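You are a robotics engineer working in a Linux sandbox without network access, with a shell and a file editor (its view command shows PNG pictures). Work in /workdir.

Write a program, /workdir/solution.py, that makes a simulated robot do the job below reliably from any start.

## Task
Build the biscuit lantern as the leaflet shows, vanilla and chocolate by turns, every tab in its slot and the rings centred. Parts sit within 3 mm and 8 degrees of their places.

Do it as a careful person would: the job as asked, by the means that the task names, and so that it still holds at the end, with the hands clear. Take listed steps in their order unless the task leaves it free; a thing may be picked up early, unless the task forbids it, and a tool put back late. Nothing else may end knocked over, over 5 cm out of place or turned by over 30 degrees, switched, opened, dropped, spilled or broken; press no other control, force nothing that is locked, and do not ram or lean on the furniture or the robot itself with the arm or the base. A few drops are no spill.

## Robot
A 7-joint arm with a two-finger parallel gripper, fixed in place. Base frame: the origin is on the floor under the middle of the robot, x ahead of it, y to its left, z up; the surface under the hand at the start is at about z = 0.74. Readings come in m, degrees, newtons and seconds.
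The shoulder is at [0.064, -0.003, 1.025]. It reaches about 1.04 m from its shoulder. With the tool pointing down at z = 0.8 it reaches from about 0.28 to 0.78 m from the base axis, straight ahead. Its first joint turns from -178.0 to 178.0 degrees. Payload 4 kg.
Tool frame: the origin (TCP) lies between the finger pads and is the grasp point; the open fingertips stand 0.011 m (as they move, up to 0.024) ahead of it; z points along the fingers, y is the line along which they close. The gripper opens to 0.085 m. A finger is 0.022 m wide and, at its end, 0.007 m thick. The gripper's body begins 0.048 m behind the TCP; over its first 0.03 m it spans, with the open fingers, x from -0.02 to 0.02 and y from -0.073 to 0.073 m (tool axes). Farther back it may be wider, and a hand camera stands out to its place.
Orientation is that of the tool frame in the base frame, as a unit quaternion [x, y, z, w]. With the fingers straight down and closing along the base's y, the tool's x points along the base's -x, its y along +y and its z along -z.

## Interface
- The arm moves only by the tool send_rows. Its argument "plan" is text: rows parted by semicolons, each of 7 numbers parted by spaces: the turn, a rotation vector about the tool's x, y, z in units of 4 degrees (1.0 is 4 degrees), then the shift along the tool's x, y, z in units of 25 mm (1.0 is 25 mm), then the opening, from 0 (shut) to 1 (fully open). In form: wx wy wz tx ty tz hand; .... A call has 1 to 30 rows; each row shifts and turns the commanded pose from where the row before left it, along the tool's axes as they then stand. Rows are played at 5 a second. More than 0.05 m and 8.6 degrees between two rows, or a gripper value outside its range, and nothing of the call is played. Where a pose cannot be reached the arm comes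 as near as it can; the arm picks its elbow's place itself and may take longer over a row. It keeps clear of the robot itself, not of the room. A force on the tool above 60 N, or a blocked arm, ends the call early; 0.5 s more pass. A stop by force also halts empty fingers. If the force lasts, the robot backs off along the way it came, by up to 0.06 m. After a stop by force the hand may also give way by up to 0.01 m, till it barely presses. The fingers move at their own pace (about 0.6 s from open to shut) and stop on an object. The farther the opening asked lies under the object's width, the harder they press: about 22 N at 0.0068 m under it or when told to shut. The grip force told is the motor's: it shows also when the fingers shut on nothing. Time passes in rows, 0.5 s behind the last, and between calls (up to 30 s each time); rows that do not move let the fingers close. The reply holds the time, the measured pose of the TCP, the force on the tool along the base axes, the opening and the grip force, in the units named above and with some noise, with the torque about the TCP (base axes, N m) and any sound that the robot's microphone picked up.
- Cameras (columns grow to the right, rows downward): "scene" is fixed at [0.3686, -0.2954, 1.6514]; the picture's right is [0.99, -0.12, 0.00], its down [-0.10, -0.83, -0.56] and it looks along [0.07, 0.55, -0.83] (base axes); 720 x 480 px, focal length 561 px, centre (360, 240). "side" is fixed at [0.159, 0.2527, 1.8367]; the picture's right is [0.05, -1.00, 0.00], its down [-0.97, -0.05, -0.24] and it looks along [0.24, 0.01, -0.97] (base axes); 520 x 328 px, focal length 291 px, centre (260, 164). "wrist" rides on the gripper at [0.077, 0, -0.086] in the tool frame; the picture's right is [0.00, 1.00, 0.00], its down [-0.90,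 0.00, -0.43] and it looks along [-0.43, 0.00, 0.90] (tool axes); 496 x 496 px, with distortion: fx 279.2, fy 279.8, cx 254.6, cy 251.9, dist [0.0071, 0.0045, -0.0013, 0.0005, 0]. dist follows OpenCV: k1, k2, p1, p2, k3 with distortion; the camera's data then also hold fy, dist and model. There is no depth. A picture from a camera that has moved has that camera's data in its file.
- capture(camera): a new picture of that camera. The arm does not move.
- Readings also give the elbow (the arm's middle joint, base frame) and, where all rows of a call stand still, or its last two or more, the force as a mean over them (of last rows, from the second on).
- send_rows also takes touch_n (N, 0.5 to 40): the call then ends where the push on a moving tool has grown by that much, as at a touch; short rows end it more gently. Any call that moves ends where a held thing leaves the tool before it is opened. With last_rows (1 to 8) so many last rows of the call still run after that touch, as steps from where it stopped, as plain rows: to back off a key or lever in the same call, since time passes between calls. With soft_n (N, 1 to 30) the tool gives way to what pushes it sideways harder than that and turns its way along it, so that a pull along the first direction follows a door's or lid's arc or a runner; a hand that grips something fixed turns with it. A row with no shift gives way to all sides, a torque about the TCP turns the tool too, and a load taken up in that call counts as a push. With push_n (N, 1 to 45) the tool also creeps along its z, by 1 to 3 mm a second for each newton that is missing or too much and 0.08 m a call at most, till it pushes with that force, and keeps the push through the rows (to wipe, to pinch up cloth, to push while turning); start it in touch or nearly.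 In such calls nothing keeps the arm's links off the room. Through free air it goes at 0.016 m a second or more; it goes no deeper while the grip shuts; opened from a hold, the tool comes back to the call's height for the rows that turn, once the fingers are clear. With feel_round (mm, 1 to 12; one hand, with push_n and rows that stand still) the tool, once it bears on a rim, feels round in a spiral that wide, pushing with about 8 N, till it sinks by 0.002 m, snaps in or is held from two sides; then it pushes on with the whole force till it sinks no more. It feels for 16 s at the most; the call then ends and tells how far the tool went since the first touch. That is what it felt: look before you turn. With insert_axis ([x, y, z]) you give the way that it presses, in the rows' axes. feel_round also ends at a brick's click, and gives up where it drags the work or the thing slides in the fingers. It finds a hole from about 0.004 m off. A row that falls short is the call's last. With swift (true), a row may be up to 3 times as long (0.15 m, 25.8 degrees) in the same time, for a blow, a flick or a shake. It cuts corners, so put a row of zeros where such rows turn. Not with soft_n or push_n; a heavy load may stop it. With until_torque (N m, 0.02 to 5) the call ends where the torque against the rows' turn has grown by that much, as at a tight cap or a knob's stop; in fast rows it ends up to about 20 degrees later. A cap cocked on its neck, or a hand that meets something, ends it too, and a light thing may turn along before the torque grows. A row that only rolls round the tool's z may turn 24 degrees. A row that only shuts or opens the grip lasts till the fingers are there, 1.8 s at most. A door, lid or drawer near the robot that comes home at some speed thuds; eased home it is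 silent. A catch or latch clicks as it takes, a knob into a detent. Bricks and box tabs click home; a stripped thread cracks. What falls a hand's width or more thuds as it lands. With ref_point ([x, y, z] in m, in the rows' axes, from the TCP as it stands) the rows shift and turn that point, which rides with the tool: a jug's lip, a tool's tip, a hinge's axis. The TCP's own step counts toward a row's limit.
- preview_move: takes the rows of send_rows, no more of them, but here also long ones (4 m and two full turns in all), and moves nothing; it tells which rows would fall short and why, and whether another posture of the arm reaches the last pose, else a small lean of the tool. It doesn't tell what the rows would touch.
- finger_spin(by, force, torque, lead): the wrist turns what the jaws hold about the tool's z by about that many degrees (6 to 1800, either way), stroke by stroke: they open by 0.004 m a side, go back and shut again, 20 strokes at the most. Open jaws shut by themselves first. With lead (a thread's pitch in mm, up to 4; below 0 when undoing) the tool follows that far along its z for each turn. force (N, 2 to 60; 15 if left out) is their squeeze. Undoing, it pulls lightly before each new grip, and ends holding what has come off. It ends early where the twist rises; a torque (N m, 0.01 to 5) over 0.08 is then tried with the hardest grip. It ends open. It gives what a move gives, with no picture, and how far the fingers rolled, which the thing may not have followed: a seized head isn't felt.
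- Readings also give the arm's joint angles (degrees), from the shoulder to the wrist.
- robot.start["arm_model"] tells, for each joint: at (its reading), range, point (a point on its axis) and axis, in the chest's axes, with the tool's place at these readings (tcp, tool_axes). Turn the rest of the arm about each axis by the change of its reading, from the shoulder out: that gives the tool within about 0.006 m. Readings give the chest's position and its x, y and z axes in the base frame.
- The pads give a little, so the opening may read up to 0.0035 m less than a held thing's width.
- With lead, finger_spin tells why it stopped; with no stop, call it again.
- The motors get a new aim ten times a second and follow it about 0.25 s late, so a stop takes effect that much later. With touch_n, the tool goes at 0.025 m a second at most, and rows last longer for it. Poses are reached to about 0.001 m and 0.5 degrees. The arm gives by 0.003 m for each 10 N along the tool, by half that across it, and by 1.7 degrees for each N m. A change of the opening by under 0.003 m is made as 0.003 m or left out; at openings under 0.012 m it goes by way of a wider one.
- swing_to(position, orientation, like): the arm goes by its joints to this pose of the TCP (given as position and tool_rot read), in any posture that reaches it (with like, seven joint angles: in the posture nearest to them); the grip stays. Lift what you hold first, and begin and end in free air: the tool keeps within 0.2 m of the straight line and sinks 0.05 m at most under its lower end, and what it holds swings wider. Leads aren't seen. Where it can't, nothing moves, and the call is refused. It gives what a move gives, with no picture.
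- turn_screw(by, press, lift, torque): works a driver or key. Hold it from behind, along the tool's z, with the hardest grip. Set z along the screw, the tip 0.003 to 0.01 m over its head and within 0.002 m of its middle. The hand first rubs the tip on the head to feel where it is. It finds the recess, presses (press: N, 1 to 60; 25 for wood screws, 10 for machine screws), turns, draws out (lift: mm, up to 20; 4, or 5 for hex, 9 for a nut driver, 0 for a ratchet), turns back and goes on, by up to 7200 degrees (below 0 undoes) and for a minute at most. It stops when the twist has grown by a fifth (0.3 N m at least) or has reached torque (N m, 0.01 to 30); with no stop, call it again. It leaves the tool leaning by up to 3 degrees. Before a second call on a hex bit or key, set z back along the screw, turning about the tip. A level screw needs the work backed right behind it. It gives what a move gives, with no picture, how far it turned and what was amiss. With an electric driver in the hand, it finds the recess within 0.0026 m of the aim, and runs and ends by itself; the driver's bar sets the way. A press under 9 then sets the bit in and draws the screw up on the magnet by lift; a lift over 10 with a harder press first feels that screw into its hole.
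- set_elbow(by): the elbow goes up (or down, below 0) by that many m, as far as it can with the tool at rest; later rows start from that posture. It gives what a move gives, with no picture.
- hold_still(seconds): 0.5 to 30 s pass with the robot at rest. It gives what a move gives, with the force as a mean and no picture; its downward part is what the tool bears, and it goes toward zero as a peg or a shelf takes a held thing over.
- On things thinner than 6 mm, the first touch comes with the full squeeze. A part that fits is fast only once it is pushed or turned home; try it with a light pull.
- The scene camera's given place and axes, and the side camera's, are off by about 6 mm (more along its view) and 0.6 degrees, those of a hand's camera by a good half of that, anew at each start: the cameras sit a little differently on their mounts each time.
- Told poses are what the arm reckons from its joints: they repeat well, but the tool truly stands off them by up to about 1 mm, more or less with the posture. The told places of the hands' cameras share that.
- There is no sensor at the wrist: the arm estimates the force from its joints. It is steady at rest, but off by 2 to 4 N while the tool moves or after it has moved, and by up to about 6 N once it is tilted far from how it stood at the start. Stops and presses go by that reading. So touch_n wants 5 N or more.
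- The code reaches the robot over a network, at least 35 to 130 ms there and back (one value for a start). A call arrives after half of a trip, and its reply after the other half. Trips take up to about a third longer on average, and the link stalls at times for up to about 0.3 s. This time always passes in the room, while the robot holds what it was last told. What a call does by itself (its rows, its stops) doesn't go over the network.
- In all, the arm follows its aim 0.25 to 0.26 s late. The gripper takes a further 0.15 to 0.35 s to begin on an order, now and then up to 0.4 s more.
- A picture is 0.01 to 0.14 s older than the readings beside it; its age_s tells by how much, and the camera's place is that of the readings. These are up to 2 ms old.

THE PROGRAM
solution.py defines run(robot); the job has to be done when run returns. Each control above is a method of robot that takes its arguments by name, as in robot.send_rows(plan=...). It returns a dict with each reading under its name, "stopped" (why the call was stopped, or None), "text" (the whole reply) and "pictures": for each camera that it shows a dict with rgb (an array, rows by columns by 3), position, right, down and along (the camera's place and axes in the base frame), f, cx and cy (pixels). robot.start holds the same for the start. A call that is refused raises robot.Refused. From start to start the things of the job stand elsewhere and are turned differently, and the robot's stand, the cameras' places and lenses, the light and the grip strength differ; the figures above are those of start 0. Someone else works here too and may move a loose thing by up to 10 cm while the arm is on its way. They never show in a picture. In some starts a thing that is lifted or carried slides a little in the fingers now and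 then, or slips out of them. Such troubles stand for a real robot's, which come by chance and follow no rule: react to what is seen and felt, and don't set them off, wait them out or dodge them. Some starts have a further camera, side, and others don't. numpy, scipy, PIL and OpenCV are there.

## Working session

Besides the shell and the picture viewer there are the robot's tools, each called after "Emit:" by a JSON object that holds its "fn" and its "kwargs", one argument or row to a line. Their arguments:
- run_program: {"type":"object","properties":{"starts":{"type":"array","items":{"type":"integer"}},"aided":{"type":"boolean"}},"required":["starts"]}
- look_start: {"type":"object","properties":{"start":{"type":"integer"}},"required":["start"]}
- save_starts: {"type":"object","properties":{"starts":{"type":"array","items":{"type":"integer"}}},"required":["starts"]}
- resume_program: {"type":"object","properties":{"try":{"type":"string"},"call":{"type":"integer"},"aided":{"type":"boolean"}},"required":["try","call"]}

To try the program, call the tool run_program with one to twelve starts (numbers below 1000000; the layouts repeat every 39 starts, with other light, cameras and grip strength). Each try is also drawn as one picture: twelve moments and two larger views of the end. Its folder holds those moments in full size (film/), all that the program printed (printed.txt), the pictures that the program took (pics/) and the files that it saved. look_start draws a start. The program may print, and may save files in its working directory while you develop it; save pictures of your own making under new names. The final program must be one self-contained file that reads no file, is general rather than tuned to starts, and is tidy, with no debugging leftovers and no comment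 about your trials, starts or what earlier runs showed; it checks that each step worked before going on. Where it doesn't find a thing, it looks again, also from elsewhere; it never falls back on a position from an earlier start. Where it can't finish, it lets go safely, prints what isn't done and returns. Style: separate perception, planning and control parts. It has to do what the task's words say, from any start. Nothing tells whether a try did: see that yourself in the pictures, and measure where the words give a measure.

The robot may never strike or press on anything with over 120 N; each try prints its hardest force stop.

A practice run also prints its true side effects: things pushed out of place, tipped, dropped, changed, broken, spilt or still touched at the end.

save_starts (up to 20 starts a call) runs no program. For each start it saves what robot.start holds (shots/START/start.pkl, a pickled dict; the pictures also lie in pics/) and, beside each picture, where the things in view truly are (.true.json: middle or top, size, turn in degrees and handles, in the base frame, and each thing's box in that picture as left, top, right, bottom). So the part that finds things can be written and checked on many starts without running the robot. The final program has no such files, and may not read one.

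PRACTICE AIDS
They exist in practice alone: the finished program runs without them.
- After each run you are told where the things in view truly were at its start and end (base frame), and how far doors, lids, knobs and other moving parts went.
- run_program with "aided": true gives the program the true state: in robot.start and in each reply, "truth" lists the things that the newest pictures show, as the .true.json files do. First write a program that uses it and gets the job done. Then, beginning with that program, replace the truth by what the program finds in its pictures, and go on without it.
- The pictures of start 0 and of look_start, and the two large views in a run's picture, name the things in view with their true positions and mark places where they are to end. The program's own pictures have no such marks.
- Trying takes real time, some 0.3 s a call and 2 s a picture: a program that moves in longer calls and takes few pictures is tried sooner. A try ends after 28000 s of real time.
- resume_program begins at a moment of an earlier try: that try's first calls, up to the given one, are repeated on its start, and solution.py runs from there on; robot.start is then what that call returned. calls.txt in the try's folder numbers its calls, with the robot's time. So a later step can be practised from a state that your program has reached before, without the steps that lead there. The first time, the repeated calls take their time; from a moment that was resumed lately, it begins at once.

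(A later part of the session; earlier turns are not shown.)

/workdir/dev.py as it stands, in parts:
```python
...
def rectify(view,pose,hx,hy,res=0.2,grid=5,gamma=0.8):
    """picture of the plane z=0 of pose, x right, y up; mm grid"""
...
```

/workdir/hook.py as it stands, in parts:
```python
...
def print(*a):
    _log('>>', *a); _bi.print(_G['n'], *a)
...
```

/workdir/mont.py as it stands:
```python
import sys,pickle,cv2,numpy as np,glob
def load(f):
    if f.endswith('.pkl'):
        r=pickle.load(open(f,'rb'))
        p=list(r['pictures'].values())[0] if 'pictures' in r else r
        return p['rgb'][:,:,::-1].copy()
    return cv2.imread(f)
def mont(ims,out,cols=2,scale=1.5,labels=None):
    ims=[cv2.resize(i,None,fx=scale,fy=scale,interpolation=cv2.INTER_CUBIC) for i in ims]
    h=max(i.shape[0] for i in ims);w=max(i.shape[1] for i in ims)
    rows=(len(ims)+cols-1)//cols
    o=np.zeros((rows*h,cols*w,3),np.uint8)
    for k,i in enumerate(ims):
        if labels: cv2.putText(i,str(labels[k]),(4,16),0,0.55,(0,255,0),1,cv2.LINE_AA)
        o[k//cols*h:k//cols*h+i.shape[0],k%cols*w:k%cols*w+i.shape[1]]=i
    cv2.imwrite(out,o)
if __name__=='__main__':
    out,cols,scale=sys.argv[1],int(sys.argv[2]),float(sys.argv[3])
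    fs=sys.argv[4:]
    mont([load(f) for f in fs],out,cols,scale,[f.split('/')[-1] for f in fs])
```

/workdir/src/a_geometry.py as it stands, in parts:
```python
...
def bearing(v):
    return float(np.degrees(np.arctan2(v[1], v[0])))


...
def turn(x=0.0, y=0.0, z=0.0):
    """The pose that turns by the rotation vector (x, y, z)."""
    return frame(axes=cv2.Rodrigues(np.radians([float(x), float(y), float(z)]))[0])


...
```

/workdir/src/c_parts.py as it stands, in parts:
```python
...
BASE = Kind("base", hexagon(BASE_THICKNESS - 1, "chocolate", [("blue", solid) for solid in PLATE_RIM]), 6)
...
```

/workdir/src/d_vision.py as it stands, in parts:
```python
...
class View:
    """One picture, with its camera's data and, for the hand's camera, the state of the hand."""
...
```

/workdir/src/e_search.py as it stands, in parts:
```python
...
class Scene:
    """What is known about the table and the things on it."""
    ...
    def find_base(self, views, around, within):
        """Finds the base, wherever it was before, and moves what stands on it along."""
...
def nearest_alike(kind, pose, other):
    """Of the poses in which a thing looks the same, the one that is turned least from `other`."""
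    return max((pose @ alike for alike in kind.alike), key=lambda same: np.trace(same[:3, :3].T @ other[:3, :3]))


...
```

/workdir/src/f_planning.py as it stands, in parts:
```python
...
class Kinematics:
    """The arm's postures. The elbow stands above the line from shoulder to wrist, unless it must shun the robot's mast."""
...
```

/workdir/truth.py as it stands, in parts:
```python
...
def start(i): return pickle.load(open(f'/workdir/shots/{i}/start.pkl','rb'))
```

```bash
cd /workdir && head -70 runs/023_start13/log.txt | cut -c1-260; echo; sed -n 1,75p runs/023_start37/log.txt | cut -c1-260
```

```text
  2    0  base True [613.5  43.  763.3] y-119.8 t0.0 [(0.83, 0.97), (0.32, 0.57), (0.3, 0.39)]
 25   32  base True [617.3  47.6 768.9] y-0.1 t0.0 [(0.57, 0.57), (0.28, 0.43), (0.23, 0.35)]
 25   32  calib True [0.6 -1.0 -0.7 0.3 0.3 -0.0] [619.2  50.1 764. ] y0.1 t0.0
 25   32  rack True [ 626.8 -235.1  739.9] y-93.7 t0.0
 27   39  route [(0.881), (0.851)] 0.0s
 30   45  route [(0.906), (0.876)] 0.0s
 33   50  route [(0.881), (0.851)] 0.1s
 36   63  route [(0.908), (0.878)] 0.0s
 39   68  calib True [0.1 -0.4 -2.2 0.4 0.3 -0.0] [619.5  49.6 764.3] y0.1 t0.0
 39   68  rack True [ 627.  -235.4  740.5] y-93.6 t0.0
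 39   68  find roof 10 [(0.74, '[516.4 234.6 764.5] y-81.7 t0.0'), (0.22, '[789.3 373.5 754.4] y-44.9 t0.0')]  T[-0.6 -0.4  0.5] y-30 t0 1.9s
 39   68  find finial 10 [(0.71, '[ 482.  -115.   767.2] y-9.4 t0.0'), (0.28, '[434.5 510.8 751.7] y27.2 t68.4')]  T? 2.8s
 39   68  find candle 10 [(0.67, '[ 393.2 -188.9  758.8] y87.3 t90.0'), (0.41, '[819.7 188.4 768.5] y129.2 t90.0')]  T[15.7 -0.1  0.8] y-1 t90 6.3s
 39   68  find largest ring 10 [(0.79, '[716.3 223.7 761.3] y-119.8 t0.0'), (0.36, '[561.9 401.1 786.7] y-47.2 t78.9')]  T[-0.7 -0.3  0.8] y-0 t0 3.2s
 39   68  find large ring 10 [(0.59, '[749.2 372.  761.3] y120.9 t0.0'), (0.34, '[433.  476.6 787.2] y-29.2 t78.5')]  T[-0.8 -1.   0.8] y1 t0 3.6s
 39   68  find middle ring 10 [(0.72, '[574.  410.5 761.3] y144.0 t0.0'), (0.33, '[649.5 349.8 761.1] y125.4 t37.6')]  T[-176.    37.5    0.8] y2 t0 3.1s
 39   68  find small ring 10 [(0.73, '[449.9 481.1 761. ] y121.2 t0.0'), (0.4, '[518.3 194.3 761.4] y-46.3 t0.0')]  T[-300.1  108.1    0.5] y2 t0 3.7s
 39   68  find smallest ring 10 [(0.72, '[653.8 333.6 761.3] y139.1 t0.0'), (0.43, '[ 672.  -156.7  770.1] y116.3 t36.3')]  T[-96.2 -39.4   0.8] y-3 t0 3.0s
 39   68 ==== STEP 0 candle
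 39   68 CHOOSE candle [ 393.2 -188.9  758.8] y87.3 t90.0 w36 cost 5.3 lean 30/60 [81  9 72 12] [  54   48   91 -137]  0.9s
 40   99  route [(0.881), (0.851)] 0.1s
 43  107  track False 0.65/0.65 0.58/0.57 0.58/0.57 0.58/0.54 [(0.58, 0.58)] [0.0 0.0 0.0 0.0 0.0 0.0] T[15.7 -0.1  0.8] y-1 t90
 43  107 >> Trying again: the candle was not where it was seen.
 50  134  find candle 3 [(0.75, '[ 423.9 -191.1  756.7] y86.1 t88.9'), (0.31, '[384.9   8.7 690.6] y-134.7 t63.7')]  T[-0.6  0.1 -0.8] y-2 t90 6.4s
 50  134 CHOOSE candle [ 423.9 -191.1  756.7] y86.1 t88.9 w36 cost 9.1 lean 18/9 [ 116  -33   32 -110] [107  -3  41 -14] DETOUR 18.2s
 53  166  track True 0.31/0.28 0.35/0.34 0.78/0.79 0.77/0.78 [(0.71, 0.77)] [1.1 3.3 -4.1 -0.7 -1.6 -0.8] T[ 3.6  2.8 -3. ] y0 t90
 55  167  track True 0.69/0.69 0.71/0.72 [(0.7, 0.71)] [0.6 -2.1 1.2 0.2 -0.4 4.0] T[ 2.3  1.5 -1.3] y1 t90
 56  168  settle [0.0 0.2 -0.6 -0.0 -0.1 -0.1]
 57  171  feel True [-0.4 -0.3 -0.0 0.1 -0.0 0.1]
 58  173  shut 0.0>36.7/35.9
 59  175    load 36.7/35.5
 61  181  held 0.70/0.69 [-1.3 0.7 -0.2 -1.4 0.2 0.7] dent 0.3 0.6s T[-4.3  2.4 -1.5] y2 t88
 63  185  feel True left 14.9
 64  185  held 0.73/0.72 [-1.3 0.9 -0.1 -1.8 0.2 0.7] dent 0.3 0.5s T[-4.7  1.8 -1.1] y-1 t89
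 65  186  settle [-0.1 0.2 0.3 0.1 0.0 0.1]
 66  189  feel True left 0.2
 67  189  held 0.71/0.70 [-1.4 0.8 -0.2 -1.7 -0.0 0.9] dent 0.1 0.5s T[-4.3  2.3 -1.5] y7 t88
 68  190    TEXT ['heard: thud']
 69  192    TEXT ['heard: thud']
 69  192 CHOOSE candle [ 384.8 -172.3  757.1] y110.4 t89.0 w36 cost 5.2 lean 39/50 [73 -7 84 -9] [  61   43   82 -136]  1.0s
 70  195  route [(0.869), (0.839)] 0.0s
 73  199  track False 0.28/0.27 0.30/0.29 [(0.01, 0.3)] [0.0 0.0 0.0 0.0 0.0 0.0] T[-119.3  205.3  733.5] y4 t0
 73  199 >> Trying again: the candle was not where it was seen.
 80  227  find candle 3 [(0.3, '[356.9 -71.2 696.9] y110.8 t74.4'), (0.3, '[381.9 -59.  760.3] y172.2 t126.5')]  T[-144.4  336.7  679.2] y5 t0 5.7s
 81  236  swing True [-77.9  29.5   4.1  64.4  -2.1  86.4 -88.2] [-79.94  29.36  -0.    64.58   0.    86.05 -90.  ]
 82  236  swing True [-77.9  29.5   4.1  64.4  -2.   86.4 -88.3] [-79.94  29.36  -0.    64.58   0.    86.05 -90.  ]
109  272  find candle 14 [(0.46, '[842.3 202.9 770.7] y80.5 t129.4'), (0.36, '[821.8 -79.7 754.4] y40.4 t82.9')]  T[304.2 599.2 731.7] y5 t0 21.2s
109  272  route [(0.86), (0.83)] 0.2s
112  301  route [(0.941), (0.851)] 0.2s
115  309  route [(0.91), (0.874), (0.844)] 0.2s
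119  315  find candle 3 [(0.29, '[832.7 205.2 756.5] y61.5 t23.7')]  T[319.1 593.2 754.1] y1 t0 1.4s
119  315  route [(0.962), (0.832)] 0.2s
122  326  route [(0.892), (0.884)] 0.1s
125  331  route [(0.892), (0.832)] 0.1s
128  337  find candle 3 [(0.27, '[917.  -73.6 771.6] y-75.2 t129.0'), (0.21, '[831.1 -18.5 744.9] y179.2 t84.0')]  T[378.8 322.2 732.8] y-1 t0 4.1s
128  337  route [(0.891), (0.829)] 0.1s
131  347  route [(0.889), (0.881)] 0.1s
136  360  find candle 3 [(0.22, '[848.2   5.7 756.2] y57.7 t105.3'), (0.22, '[831.7   7.2 759.8] y0.1 t89.6')]  T[305.5 400.7 726. ] y-3 t0 3.3s
136  360 >> Trying again: there is no way to take the candle.
143  382  find candle 3 [(0.31, '[961.1 205.  761.6] y47.4 t153.0'), (0.29, '[920.1 202.1 757.2] y98.0 t53.9')]  T[439.7 589.4 716.7] y1 t0 6.8s
149  409  find candle 3 [(0.3, '[810.6  -1.9 750.7] y90.2 t79.7'), (0.28, '[855.  107.5 754.2] y8.4 t123.7')]  T[313.7 392.3 730.9] y-1 t0 7.6s
178  456  find candle 14 [(0.46, '[816.7 205.  751.3] y109.9 t52.5'), (0.38, '[799.9 -63.5 762.8] y-116.3 t72.5')]  T[315.2 597.8 741.6] y4 t0 20.5s
180  483  route [(0.87), (0.93)] 0.1s
185  497  find candle 3 [(0.46, '[837.8 210.2 749.7] y173.0 t81.1')]  T[316.  582.  729.4] y7 t0 1.4s
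185  497  route [(0.87), (0.844)] 0.1s
188  503  route [(0.874), (0.896)] 0.1s
191  509  route [(0.948), (0.858)] 0.2s
194  516  find candle 3 [(0.22, '[827.6  -0.6 772.4] y154.8 t115.3'), (0.22, '[845.2 -11.1 760. ] y-93.7 t94.8')]  T[308.9 373.2 738.3] y4 t0 2.7s
194  516  route [(0.893), (0.833)] 0.1s
197  524  route [(0.894), (0.885)] 0.1s

  2    0  base True [561.6  58.7 754.5] y59.7 t0.0 [(0.78, 0.93), (0.35, 0.43), (0.28, 0.41)]
 25   45  base True [571.   50.9 768.2] y0.1 t0.0 [(0.78, 0.86), (0.28, 0.36), (0.26, 0.32)]
 25   45  calib True [-1.0 -0.5 3.5 0.1 0.0 -0.0] [570.8  50.5 764. ] y0.0 t0.0
 25   45  rack True [ 576.  -230.6  740.4] y-92.6 t0.0
 29   60  route [(0.906), (0.876)] 0.0s
 34   78  route [(0.908), (0.878)] 0.0s
 37   82  calib True [-0.2 -0.1 4.0 0.2 -0.1 -0.1] [570.5  50.8 763.6] y0.0 t0.0
 37   82  rack True [ 576.1 -230.4  740. ] y-92.6 t0.0
 37   82  find roof 10 [(0.77, '[425.5 259.1 763.8] y-73.1 t0.0'), (0.19, '[642.  348.8 763.4] y-166.4 t0.0')]  T[ 0.5  1.1 -0.2] y30 t0 2.0s
 37   82  find finial 10 [(0.73, '[ 502.6 -185.2  766.3] y-168.3 t0.0')]  T? 1.7s
 37   82  find candle 10 [(0.6, '[ 538.9 -423.1  757.9] y-177.9 t90.0'), (0.6, '[ 538.9 -423.2  757.9] y-177.9 t90.0')]  T[ 0.1 15.4 -0.1] y1 t90 5.2s
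 37   82  find largest ring 10 [(0.79, '[689.  220.1 760.7] y-110.9 t0.0'), (0.34, '[530.3 470.8 766. ] y138.8 t30.5')]  T[1.  1.1 0.2] y-0 t0 2.3s
 37   82  find large ring 10 [(0.74, '[668.7 371.4 760.5] y116.6 t0.0'), (0.31, '[469.3 499.8 757.1] y177.1 t33.1')]  T[ 0.7  1.4 -0. ] y1 t0 2.7s
 37   82  find middle ring 10 [(0.73, '[532.5 468.6 760.8] y141.2 t0.0'), (0.28, '[590.  354.1 766.4] y-136.9 t91.6')]  T[-135.5   98.6    0.3] y3 t0 2.2s
 37   82  find small ring 10 [(0.75, '[455.2 494.1 758.4] y161.5 t25.9'), (0.45, '[460.5 228.  760.6] y44.7 t0.0')]  T[-212.7  121.7   -1.5] y0 t0 3.1s
 37   82  find smallest ring 10 [(0.71, '[585.8 341.4 760.8] y-110.3 t0.0'), (0.51, '[ 545.3 -229.6  760.6] y81.1 t84.0')]  T[-82.2 -28.6   0.3] y-1 t0 3.6s
 37   82 ==== STEP 0 candle
 37   82 CHOOSE candle [ 538.9 -423.1  757.9] y-177.9 t90.0 w36 cost 7.1 lean 10/10 [ 74  11  45 120] [ 64 -11  58 -81] DETOUR 10.8s
 38  113  route [(0.908), (0.863)] 0.1s
 41  118  track True 0.66/0.68 0.58/0.56 0.57/0.55 0.66/0.68 [(0.57, 0.66)] [-1.3 -2.9 -2.5 2.0 0.3 -5.0] T[ 1.4 12.9 -3.9] y1 t90
 43  119  track False 0.59/0.62 0.54/0.53 0.55/0.54 0.53/0.56 [(0.4, 0.53)] [0.0 0.0 0.0 0.0 0.0 0.0] T[ 1.4 12.9 -3.9] y1 t90
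 43  119 >> Trying again: the candle was not where it was seen.
 50  136  find candle 3 [(0.72, '[ 537.8 -391.4  755.3] y177.8 t87.5')]  T[ 0.4  0.1 -1.7] y-3 t90 2.1s
 50  136 CHOOSE candle [ 537.8 -391.4  755.3] y177.8 t87.5 w36 cost 8.0 lean 9/9 [ 58 -10  63 -37] [ 70 -10  48 -81] DETOUR 11.1s
 53  154  track True 0.36/0.37 0.35/0.36 0.75/0.77 0.75/0.77 [(0.63, 0.75)] [-0.4 1.9 -3.9 -1.5 -2.1 -2.1] T[-1.1  3.9 -4.4] y0 t90
 55  155  track True 0.67/0.65 0.63/0.66 [(0.52, 0.63)] [3.0 -2.5 3.6 1.6 1.3 -3.2] T[-0.3  0.3  0.3] y-2 t90
 56  156  settle [-0.1 -0.3 0.2 0.0 -0.2 0.1]
 57  160  feel True [0.3 0.3 0.2 0.2 -0.1 -0.2]
 58  161  shut 0.0>36.4/43.6
 59  164    load 36.4/43.9
 61  166  held 0.65/0.66 [-0.1 -0.6 0.8 -0.2 -0.7 1.7] dent 0.3 0.6s T[ 1.8  1.4 -0.6] y-2 t89
 63  170  feel True left 15.1
 64  170  held 0.64/0.65 [-0.4 -0.9 0.2 0.3 -0.7 1.7] dent 0.4 0.5s T[ 2.1  0.6 -0. ] y-6 t88
 66  173  settle [0.1 -0.4 -0.2 -0.2 0.1 -0.1]
 67  176  feel True left 2.4
 68  176  held 0.66/0.68 [-0.3 -0.8 0.6 0.2 -0.7 1.7] dent 0.5 0.5s T[ 1.8  1.1 -0.8] y7 t88
 70  179 CHOOSE candle [ 554.  -397.9  757.2] y112.3 t87.5 w36 cost 5.2 lean 28/60 [ 66 -33  58 122] [67 46 87 34]  1.4s
 73  192  track True 0.68/0.67 0.69/0.68 [(0.6, 0.69)] [-1.4 6.9 2.0 2.2 2.6 5.9] T[ 1.  -0.3 -0.6] y4 t90
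 73  192 >> Trying again: the candle lies otherwise than it seemed.
 73  192 CHOOSE candle [ 547.7 -394.9  755.2] y113.1 t84.6 w36 cost 5.0 lean 35/50 [ 50 -33  77 116] [58 34 91 36]  2.2s
 74  196  route [(0.876), (0.846)] 0.0s
 77  198  track True 0.76/0.75 0.74/0.75 [(0.65, 0.74)] [-3.1 -0.3 -2.9 -0.4 -5.4 -1.6] T[ 3.6  0.8 -6. ] y-0 t90
 77  198 >> Trying again: the candle lies otherwise than it seemed.
 77  198 >> Trying again: there is no way to take the candle.
 84  223  find candle 3 [(0.68, '[ 548.3 -393.9  756.9] y136.8 t88.2')]  T[ 1.7  0.4 -0.4] y-2 t90 2.3s
 84  223 CHOOSE candle [ 548.3 -393.9  756.9] y136.8 t88.2 w36 cost 5.0 lean 38/50 [ 56 -38  72 126] [58 34 91 36]  4.6s
 87  243  track True 0.32/0.34 0.37/0.38 0.73/0.73 0.74/0.76 [(0.64, 0.74)] [-3.9 1.0 -1.6 -1.8 -0.1 4.9] T[ 4.   0.4 -4.4] y-2 t90
 87  243 >> Trying again: the candle lies otherwise than it seemed.
 87  243 CHOOSE candle [ 551.  -394.2  753.4] y137.1 t89.6 w36 cost 8.5 lean 30/60 [ 68 -36  57 127] [67 46 87 34]  8.7s
 88  252  route [(0.881), (0.851)] 0.0s
 91  255  track True 0.75/0.77 0.78/0.81 [(0.7, 0.78)] [4.0 -0.2 1.5 -0.1 -1.9 -0.5] T[ 1.2  1.  -2.3] y0 t90
 93  256  track True 0.80/0.77 0.79/0.78 [(0.67, 0.79)] [1.8 -3.5 1.3 0.5 1.2 4.6] T[ 0.6 -0.3  2. ] y-1 t90
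 94  258  settle [-0.1 0.0 -0.7 -0.0 -0.1 -0.1]
 95  261  feel True [-0.2 -0.1 -0.2 -0.1 0.1 0.2]
 96  262  shut 0.0>36.8/43.4
 97  265  route [(0.946), (1.005), (0.825)] 0.9s
 98  267 REFUSED swing_to it found no way there; nothing moved
102  274  held 0.69/0.65 [-1.5 0.2 5.4 -0.0 0.7 0.5] dent 0.2 0.7s T[ 0.5 -4.7 -1.6] y2 t0
102  274  follow True 0.76/0.70 [-0.1 -1.0 0.1 0.0 0.1 0.0] T?
104  276  held 0.67/0.65 [0.5 0.6 -0.0 -0.7 0.3 0.1] dent 0.0 0.6s T[ 1.3 -4.6 -1.6] y2 t0
104  276  follow True 0.77/0.73 [0.3 0.0 -0.2 0.0 0.0 0.0] T?
106  280  feel True left 14.6
107  280  held 0.62/0.61 [0.5 -0.1 -0.3 0.2 0.4 0.3] dent 0.2 0.6s T[-0.1 -4.1 -1.1] y2 t1
107  280  follow True 0.75/0.54 [-0.1 -1.6 0.5 0.0 0.0 -0.1] T?
109  283  settle [-0.2 0.1 -0.0 -0.1 0.0 -0.1]
110  285    stop send_rows stopped in row 6: the force on the tool changed by as much as was asked; th [-1.7, -1.0, 4.2] 0.0368 43.6
110  285  feel False left 11.6
111  286  shut 0.0>36.8/43.7
112  286  held 0.72/0.71 [7.3 0.4 -7.3 -0.3 2.9 0.3] dent 0.2 0.7s T[ 0.5  4.  -3.3] y2 t1
115  290  settle [0.2 0.3 -0.5 0.0 0.1 -0.1]
116  293  feel True left 0.3
117  293  held 0.69/0.70 [-0.2 0.1 0.0 0.0 0.1 0.2] dent 0.4 0.6s T[ 0.4  4.5 -3.8] y2 t3
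120  297  follow True 0.89/0.93 [-0.4 2.0 -0.3 0.0 -0.0 -0.0] T?
120  297  seated candle True 0.49/0.56 0.80/0.77 [-0.5 -1.0 -0.0 0.0 0.0 0.0] T[ 0.2  2.4 -0.6] y5 t0
120  297 ==== STEP 1 vanilla window
```

View /workdir/runs/023_start13/film.png

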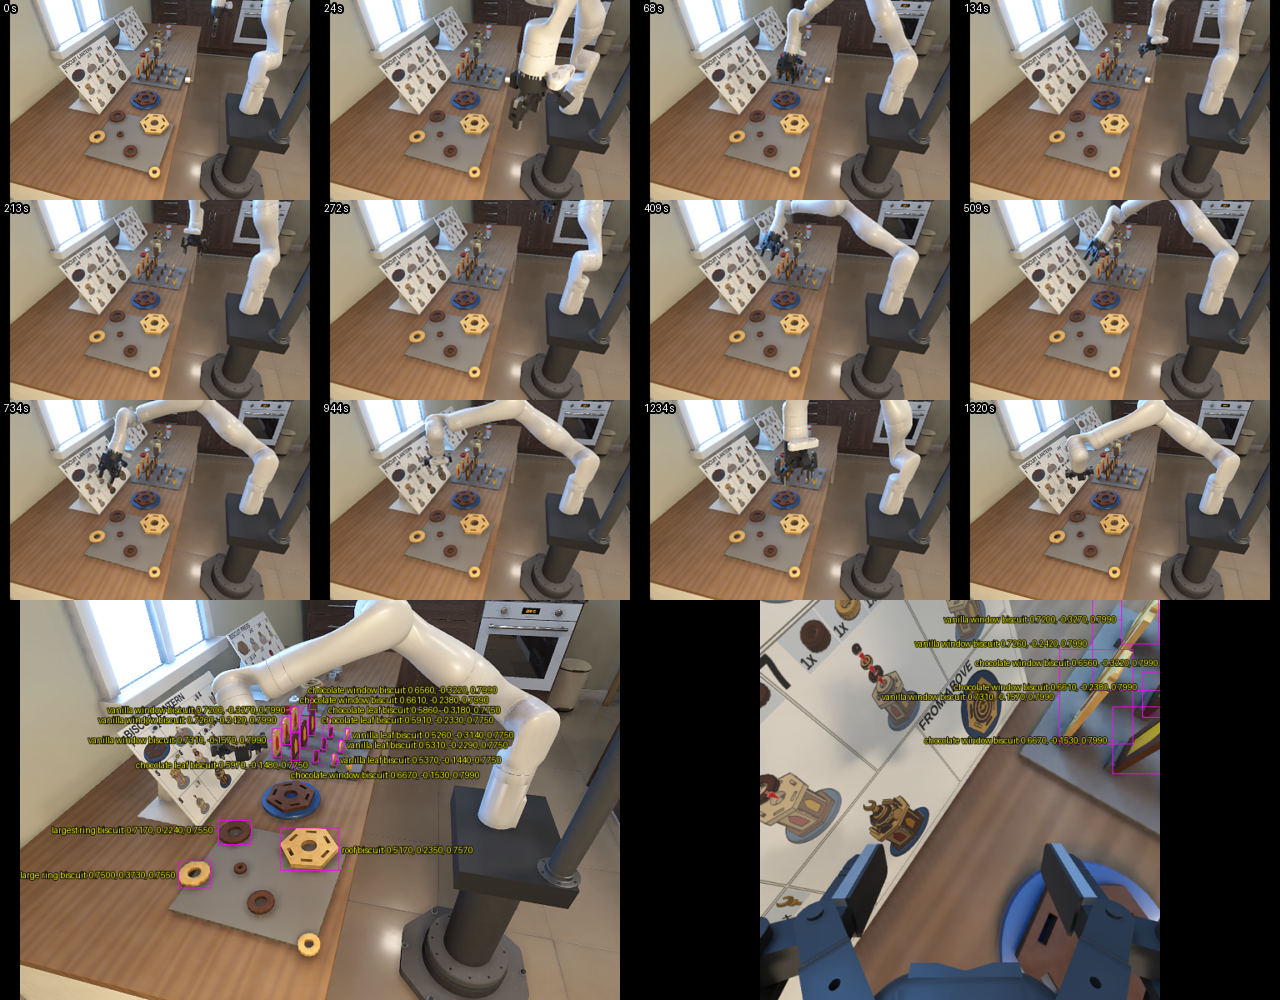

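```bash
cd /workdir && for f in runs/0{1,2}*/log.txt; do if ! grep -q INJECT $f; then grep -H -B7 -A2 "slipped out" $f | cut -c1-170; fi; done | head -90; cat dev.py sv.py
```

```text
runs/018_start11/log.txt-539  942  shut 0.0>6.1/25.7
runs/018_start11/log.txt-540  945    load 6.1/25.1
runs/018_start11/log.txt-540  945  route [(1.025), (0.995)] 0.1s
runs/018_start11/log.txt-541  948    stop swing_to the held thing left the tool; the commanded pose is now the measured one [0.8, -1.3, -0.1] 0.0 21.5
runs/018_start11/log.txt-541  948  swing False [ 34.6  35.6   1.2  85.9  -0.6  58.5 -35.5] [61.44 27.    0.   75.11 -0.07 77.86 73.6 ]
runs/018_start11/log.txt-541  948    load 0.0/21.5
runs/018_start11/log.txt-542  949  shut 0.0>0.0/21.3
runs/018_start11/log.txt:543  950 >> Trying again: the finial slipped out of the fingers.
runs/018_start11/log.txt-550  976  find finial [547.  265.2 767.2] y-14.6 t152.9 [(0.46, 0.43), (0.59, 0.61), (0.5, 0.51)] 1.6s
runs/018_start11/log.txt-550  976 >> Trying again: there is no way to take the finial.
--
runs/018_start11/log.txt-705 1273  held 0.47/0.49 [6.6 0.2 2.3 -0.0 2.6 -0.0] dent 0.2 0.5s T[  0.7   6.7 100.8] y-0 t0
runs/018_start11/log.txt-705 1273  follow True 0.90/0.92 [-0.1 -0.3 0.3 -0.0 -0.0 -0.0] T[ 0.5  0.2 -0.3] y30 t0
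runs/018_start11/log.txt-707 1276  held 0.44/0.46 [-0.1 0.1 -0.1 -0.0 0.2 -0.0] dent 0.3 0.4s T[ -0.1   0.2 102.9] y-0 t0
runs/018_start11/log.txt-707 1276  follow True 0.83/0.87 [0.3 -0.1 -0.0 0.0 0.0 0.1] T[ 0.2  0.1 -0.3] y30 t0
runs/018_start11/log.txt-709 1282  feel True left 2.3
runs/018_start11/log.txt-709 1282    load 30.1/0.0
runs/018_start11/log.txt-710 1283    TEXT ['heard: thud, thud']
runs/018_start11/log.txt:710 1283 >> Trying again: the smallest ring slipped out of the fingers.
runs/018_start11/log.txt-715 1295  route [(1.021), (0.931)] 0.3s
runs/018_start11/log.txt-718 1308  find smallest ring None [(0.5, 0.51), (0.43, 0.67), (0.43, 0.4)] 6.2s
runs/021_start35/log.txt-340  564  held 0.56/0.55 [-0.3 -0.4 1.9 -0.5 1.3 -0.5] dent 1.3 0.9s T[-1.   0.4  2.9] y-30 t4
runs/021_start35/log.txt-340  564  follow True 0.71/0.66 [0.1 -0.3 -0.0 0.0 0.0 0.0] T?
runs/021_start35/log.txt-342  568  feel True left 8.4
runs/021_start35/log.txt-343  568  held 0.58/0.57 [-0.5 -0.7 2.0 -0.6 1.1 -0.4] dent 1.2 0.9s T[-1.4  0.2  2.7] y-30 t4
runs/021_start35/log.txt-345  572  settle [-0.2 0.1 -0.3 -0.2 -0.2 0.2]
runs/021_start35/log.txt-346  573  feel True left 1.3
runs/021_start35/log.txt-346  573    load 45.6/0.5
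runs/021_start35/log.txt:347  575 >> Trying again: the roof slipped out of the fingers.
runs/021_start35/log.txt-354  598  find roof 3 [(0.31, '[341.5 410.1 814. ] y-135.5 t143.6')]  T[  5.4   5.5 -31.3] y29 t0 1.5s
runs/021_start35/log.txt-379  640  find roof 12 [(0.59, '[331.5 403.2 858. ] y-15.4 t0.0')]  T[-0.5 -0.8  0. ] y30 t0 5.4s
import glob,pickle,sys
for _f in sorted(glob.glob('/workdir/src/*.py')):
    exec(compile(open(_f).read(),_f,'exec'))
from mont import mont,load
np.set_printoptions(precision=3,suppress=True,linewidth=170)
def capview(f,cam=None):
    r=pickle.load(open(f,'rb'));st=r['state'];n,p=list(r['pictures'].items())[0]
    if n!='wrist': return View(p)
    return View(p,cam,frame(st['position'],Rotation.from_quat(st['tool_rot']).as_matrix()),st['grip_width'])
def overlay(view,items,scale=3,crop=True,blockers=(),reach=2,pad=20,gamma=0.75):
    im=cv2.resize((255*(view.rgb[:,:,::-1]/255)**gamma).astype(np.uint8),None,fx=scale,fy=scale,interpolation=cv2.INTER_CUBIC)
    allp=[]
    for shape,pose in items:
        s=Sighting(view,shape,pose,list(blockers),reach)
        if not s.count: continue
        allp.append(s.expected)
        for p,o,w,rim in zip(s.expected,s.offset,s.weight,s.rim):
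            q=((p+.5)*scale-.5)
            cv2.circle(im,(int(q[0]*16),int(q[1]*16)),14,(0,255,0) if abs(o)<1 and w>.15 else (255,0,255),-1,cv2.LINE_AA,4)
    if crop and allp:
        p=np.vstack(allp);a=np.maximum((p.min(0)-pad)*scale,0).astype(int);b=((p.max(0)+pad)*scale).astype(int)
        im=im[a[1]:b[1],a[0]:b[0]]
    return im.copy()
def rectify(view,pose,hx,hy,res=0.2,grid=5,gamma=0.8):
    """picture of the plane z=0 of pose, x right, y up; mm grid"""
    gx=np.arange(-hx,hx,res)+res/2;gy=-(np.arange(-hy,hy,res)+res/2)
    X,Y=np.meshgrid(gx,gy);P=carry(pose,np.stack([X,Y,0*X],-1)*MM)
    im=np.ascontiguousarray((255*(sample(view.rgb,view.project(P))[:,:,::-1]/255)**gamma).astype(np.uint8))
    if grid:
        for x in np.arange(-(hx//grid)*grid,hx,grid):
            for y in np.arange(-(hy//grid)*grid,hy,grid):
                cv2.circle(im,(int(round((x+hx)/res-.5)),int(round((hy-y)/res-.5))),2 if x==0 or y==0 else 1,(0,255,0) if x%10==0 and y%10==0 else (255,255,0),-1)
    return im
def hexshape(a=62,r=48.25,L=27.2,W=8.3,hole=19.55,h=12,col='chocolate'):
    slots=[carry(turn(z=60*k),at_height(rectangle(r-W/2,r+W/2,-L/2,L/2),0))[:,:2] for k in range(6)]
    out=carry(turn(z=30),at_height(circle(a/np.cos(np.pi/6),6),0))[:,:2]
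    return Shape([prism(out,-h,0,slots+[circle(hole)])],col)
def calib(run,ids,B0,h=12):
    cam=Camera();V=[capview('runs/%s/cap_%03d.pkl'%(run,i),cam) for i in ids];S=hexshape(h=h)
    def subj(x):
        cam.correction=nudged(np.eye(4),x[:6]);B=nudged(B0,x[6:12])
        return [(v,S,B,[]) for v in V]
    f=align(subj,[.005,.005,.015,.5,.5,.5,.01,.01,.005,.2,.2,5],[20,14,10,6,4,3,2,2])
    k=np.array([1e3]*3+[1]*3+[1e3]*3+[1]*3)
    print(f.values*k,np.sqrt(np.diag(f.covariance))*k,round(f.support,3),f.count)
    subj(f.values);return cam,nudged(B0,f.values[6:12]),V

def falsecol(v):
    c=v.colours;o=np.zeros(v.rgb.shape,np.float32)+v.rgb.mean(2,keepdims=True)*0.25
    for k,col in (('white',(255,255,255)),('blue',(255,80,0)),('chocolate',(255,0,255)),('vanilla',(0,255,0)),('gold',(0,220,255)),('red',(0,0,255))):
        o=o*(1-c[k][...,None])+c[k][...,None]*np.array(col)
    return o.astype(np.uint8)
def _sh(p): return None if p is None else '%s y%.1f t%.1f' % ((p[:3, 3]*1e3).round(1), bearing(p[:3, 0]), tilt_of(p))
def dd(a, b): return (difference(a, b)*([1e3]*3+[1]*3)).round(1)
def ld(a, b): return dd(inverse(b)@a, np.eye(4))
def rdir(run): return sorted(glob.glob('/workdir/runs/%s*'%run))[0]
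def recall(run,n,cam=None):
    """view and scene as they were at call n"""
    d=rdir(run);r=pickle.load(open('%s/v%04d.pkl'%(d,n),'rb'))
    k=sorted(glob.glob(d+'/v*.pkl')).index('%s/v%04d.pkl'%(d,n))
    fs=sorted(glob.glob(d+'/pics/*_wrist.png'),key=lambda f:int(f.split('/')[-1].split('_')[0]))
    fs=fs[len(fs)-len(glob.glob(d+'/v*.pkl')):] if r.get('jpg') is None else None
    pic=dict(r['pic'],rgb=(cv2.imread(fs[k]) if fs else cv2.imdecode(r['jpg'],1))[:,:,::-1])
    if cam is None: cam=Camera();cam.correction=r['corr'];cam.casts=list(r['casts'])
    v=View(pic,cam,r['tool'],r['opening']);S=Scene();S.table=r['table']
    for t,p in zip(S.things,r['things']): t.pose=p
    S.lantern=[S.things[i] for i in r['lantern']];v.in_hand=r['in_hand'];v.load=r['load'] and S.things[r['load']]
    return v,S
def drawn(v,items,scale=1.4,blockers=None):
    im=cv2.resize((255*(v.rgb[:,:,::-1]/255)**.75).astype(np.uint8),None,fx=scale,fy=scale,interpolation=cv2.INTER_CUBIC)
    for i,(shape,pose) in enumerate(items):
        s=Sighting(v,shape,pose,v.hand()+[b for j,b in enumerate(items) if j!=i],2)
        if s.count:
            for p,o,w in zip(s.expected,s.offset,s.weight):
                q=((p+.5)*scale-.5);cv2.circle(im,(int(q[0]*16),int(q[1]*16)),9,(0,255,0) if abs(o)<1 and w>.15 else (255,0,255),-1,cv2.LINE_AA,4)
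    return im
from dev import *
# python3 sv.py run scale cols [raw] [crop=x0,y0,x1,y1] n1 n2 ...
run,scale,cols=sys.argv[1],float(sys.argv[2]),int(sys.argv[3]);ims=[];lab=[];raw=False;c=(0,0,496,496)
for a in sys.argv[4:]:
    if a=='raw': raw=True;continue
    if a=='ov': raw=False;continue
    if a.startswith('crop'): c=list(map(int,a[5:].split(',')));continue
    v,S=recall(run,int(a));items=[(t.shape,t.pose) for t in S.known() if t.shape.colour and t.kind is not LEAFLET]
    if v.load: items.append((v.load.shape,v.tool@v.in_hand))
    im=drawn(v,[] if raw else items,scale);ims.append(im[int(c[1]*scale):int(c[3]*scale),int(c[0]*scale):int(c[2]*scale)].copy());lab.append(a)
mont(ims,'v/a.png',cols,1,lab)
```

```bash
cd /workdir && python3 - <<'E'
import cv2, numpy as np, glob
ims=[]
for s in (35,26,37,30,21,25):
    im=cv2.imread(f'runs/023_start{s}/film.png'); print(im.shape)
    ims.append(im[600:1000,740:1180])
cv2.imwrite('v/a.png', np.vstack([np.hstack(ims[:3]),np.hstack(ims[3:])]))
E
```

```text
(1000, 1280, 3)
(1000, 1280, 3)
(1000, 1280, 3)
(1000, 1280, 3)
(1000, 1280, 3)
(1000, 1280, 3)
```

View /workdir/v/a.png

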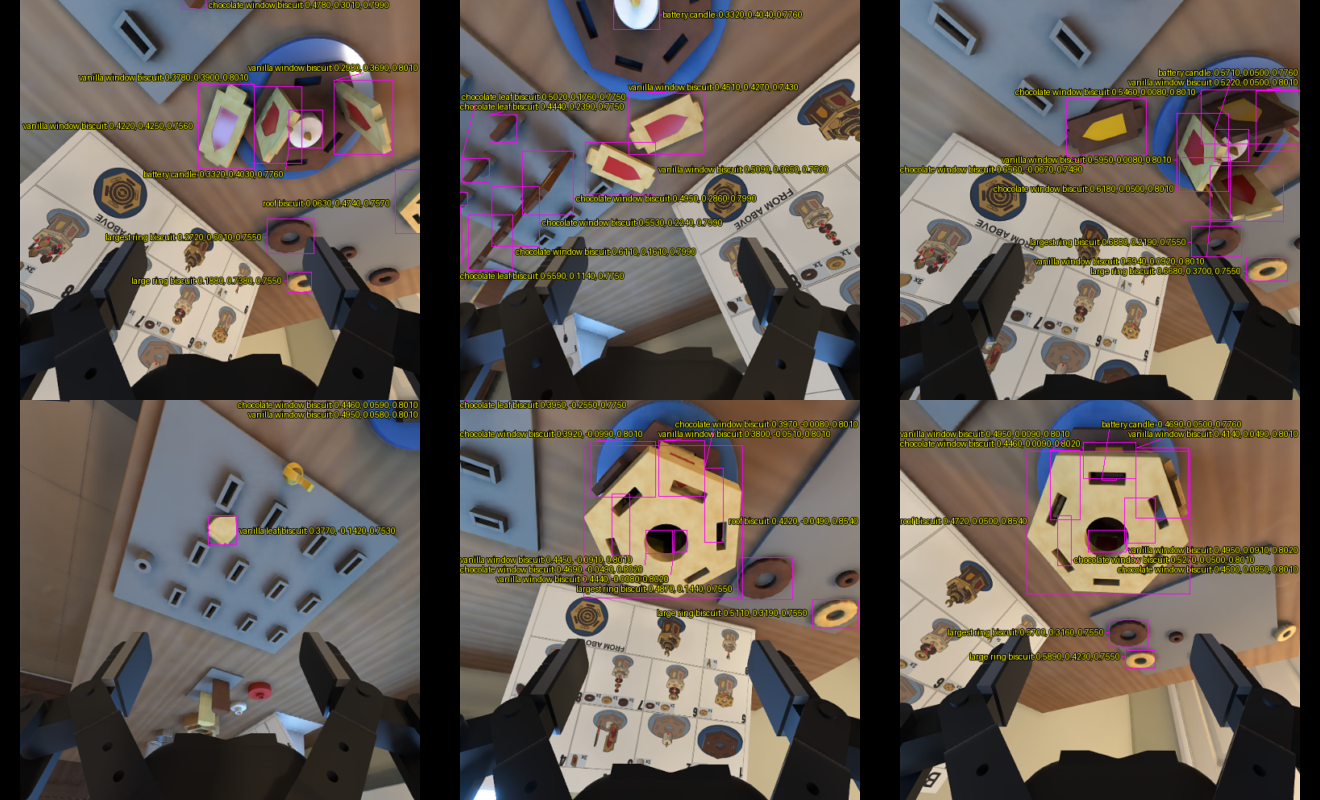

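```bash
cd /workdir && export OMP_NUM_THREADS=1 && cat > /tmp/e.py <<'E'
from dev import *
import json
ims=[];lab=[];out={}
for n in range(39):
    st=pickle.load(open('shots/%d/start.pkl'%n,'rb'))
    v=View(st['pictures']['scene']);S=Scene();K=Kinematics(st)
    ok=S.find_base([v],K.shoulder,0.8)
    if not ok and 'side' in st['pictures']: ok=S.find_base([View(st['pictures']['side'])],K.shoulder,0.8)
    T=json.load(open(glob.glob('shots/%d/pics/*scene.true.json'%n)[0])) if glob.glob('shots/%d/pics/*scene.true.json'%n) else None
    if T is None: T=json.load(open(glob.glob('shots/%d/*scene*.true.json'%n)[0]))
    T=T['things'] if isinstance(T,dict) else T
    w=[t for t in T if 'window' in t['name']]
    if not ok or not w: print(n,'no');continue
    B=nearest_alike(BASE,S.base.pose,turn(z=w[0]['yaw']-90));B[2,3]=0.74
    out[n]=B
    ims.append(rectify(v,B@turn(z=90),480,320,res=3,grid=50,gamma=.8));lab.append(str(n))
pickle.dump(out,open('bases.pkl','wb'))
mont(ims[:24],'v/a.png',4,1,lab[:24]);
m=np.median(np.array(ims),0).astype(np.uint8);cv2.imwrite('v/b.png',cv2.resize(m,None,fx=3,fy=3,interpolation=cv2.INTER_NEAREST))
print({n:(B[:2,3].round(2).tolist(),round(bearing(B[:3,0]))) for n,B in out.items()})
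E
python3 - < /tmp/e.py
```

```text
{0: ([0.4, 0.33], -136), 1: ([0.39, 0.4], -135), 2: ([0.4, 0.34], -135), 3: ([0.33, 0.4], -135), 4: ([0.47, 0.08], -180), 5: ([0.49, -0.01], -180), 6: ([0.34, 0.4], -135), 7: ([0.34, 0.41], -135), 8: ([0.44, 0.3], -136), 9: ([0.4, 0.34], -134), 10: ([0.48, -0.04], -180), 11: ([0.3, 0.43], -135), 12: ([0.33, 0.48], -134), 13: ([0.61, 0.04], -180), 14: ([0.48, 0.11], -179), 15: ([0.46, -0.01], -180), 16: ([0.48, -0.06], -180), 17: ([0.4, 0.41], -135), 18: ([0.47, -0.05], 180), 19: ([0.42, -0.09], -180), 20: ([0.43, -0.06], 179), 21: ([0.41, -0.05], -180), 22: ([0.48, -0.05], 180), 23: ([0.44, 0.44], -135), 24: ([0.34, 0.4], -135), 25: ([0.47, 0.05], 180), 26: ([0.32, 0.4], -135), 27: ([0.4, 0.34], -136), 28: ([0.4, -0.04], -180), 29: ([0.47, 0.32], -135), 30: ([0.46, 0.1], -180), 31: ([0.4, 0.47], -135), 32: ([0.42, 0.05], -180), 33: ([0.43, 0.09], -180), 34: ([0.44, 0.38], -135), 35: ([0.34, 0.4], -135), 36: ([0.47, 0.01], -180), 37: ([0.56, 0.06], 180), 38: ([0.47, 0.1], -180)}
```

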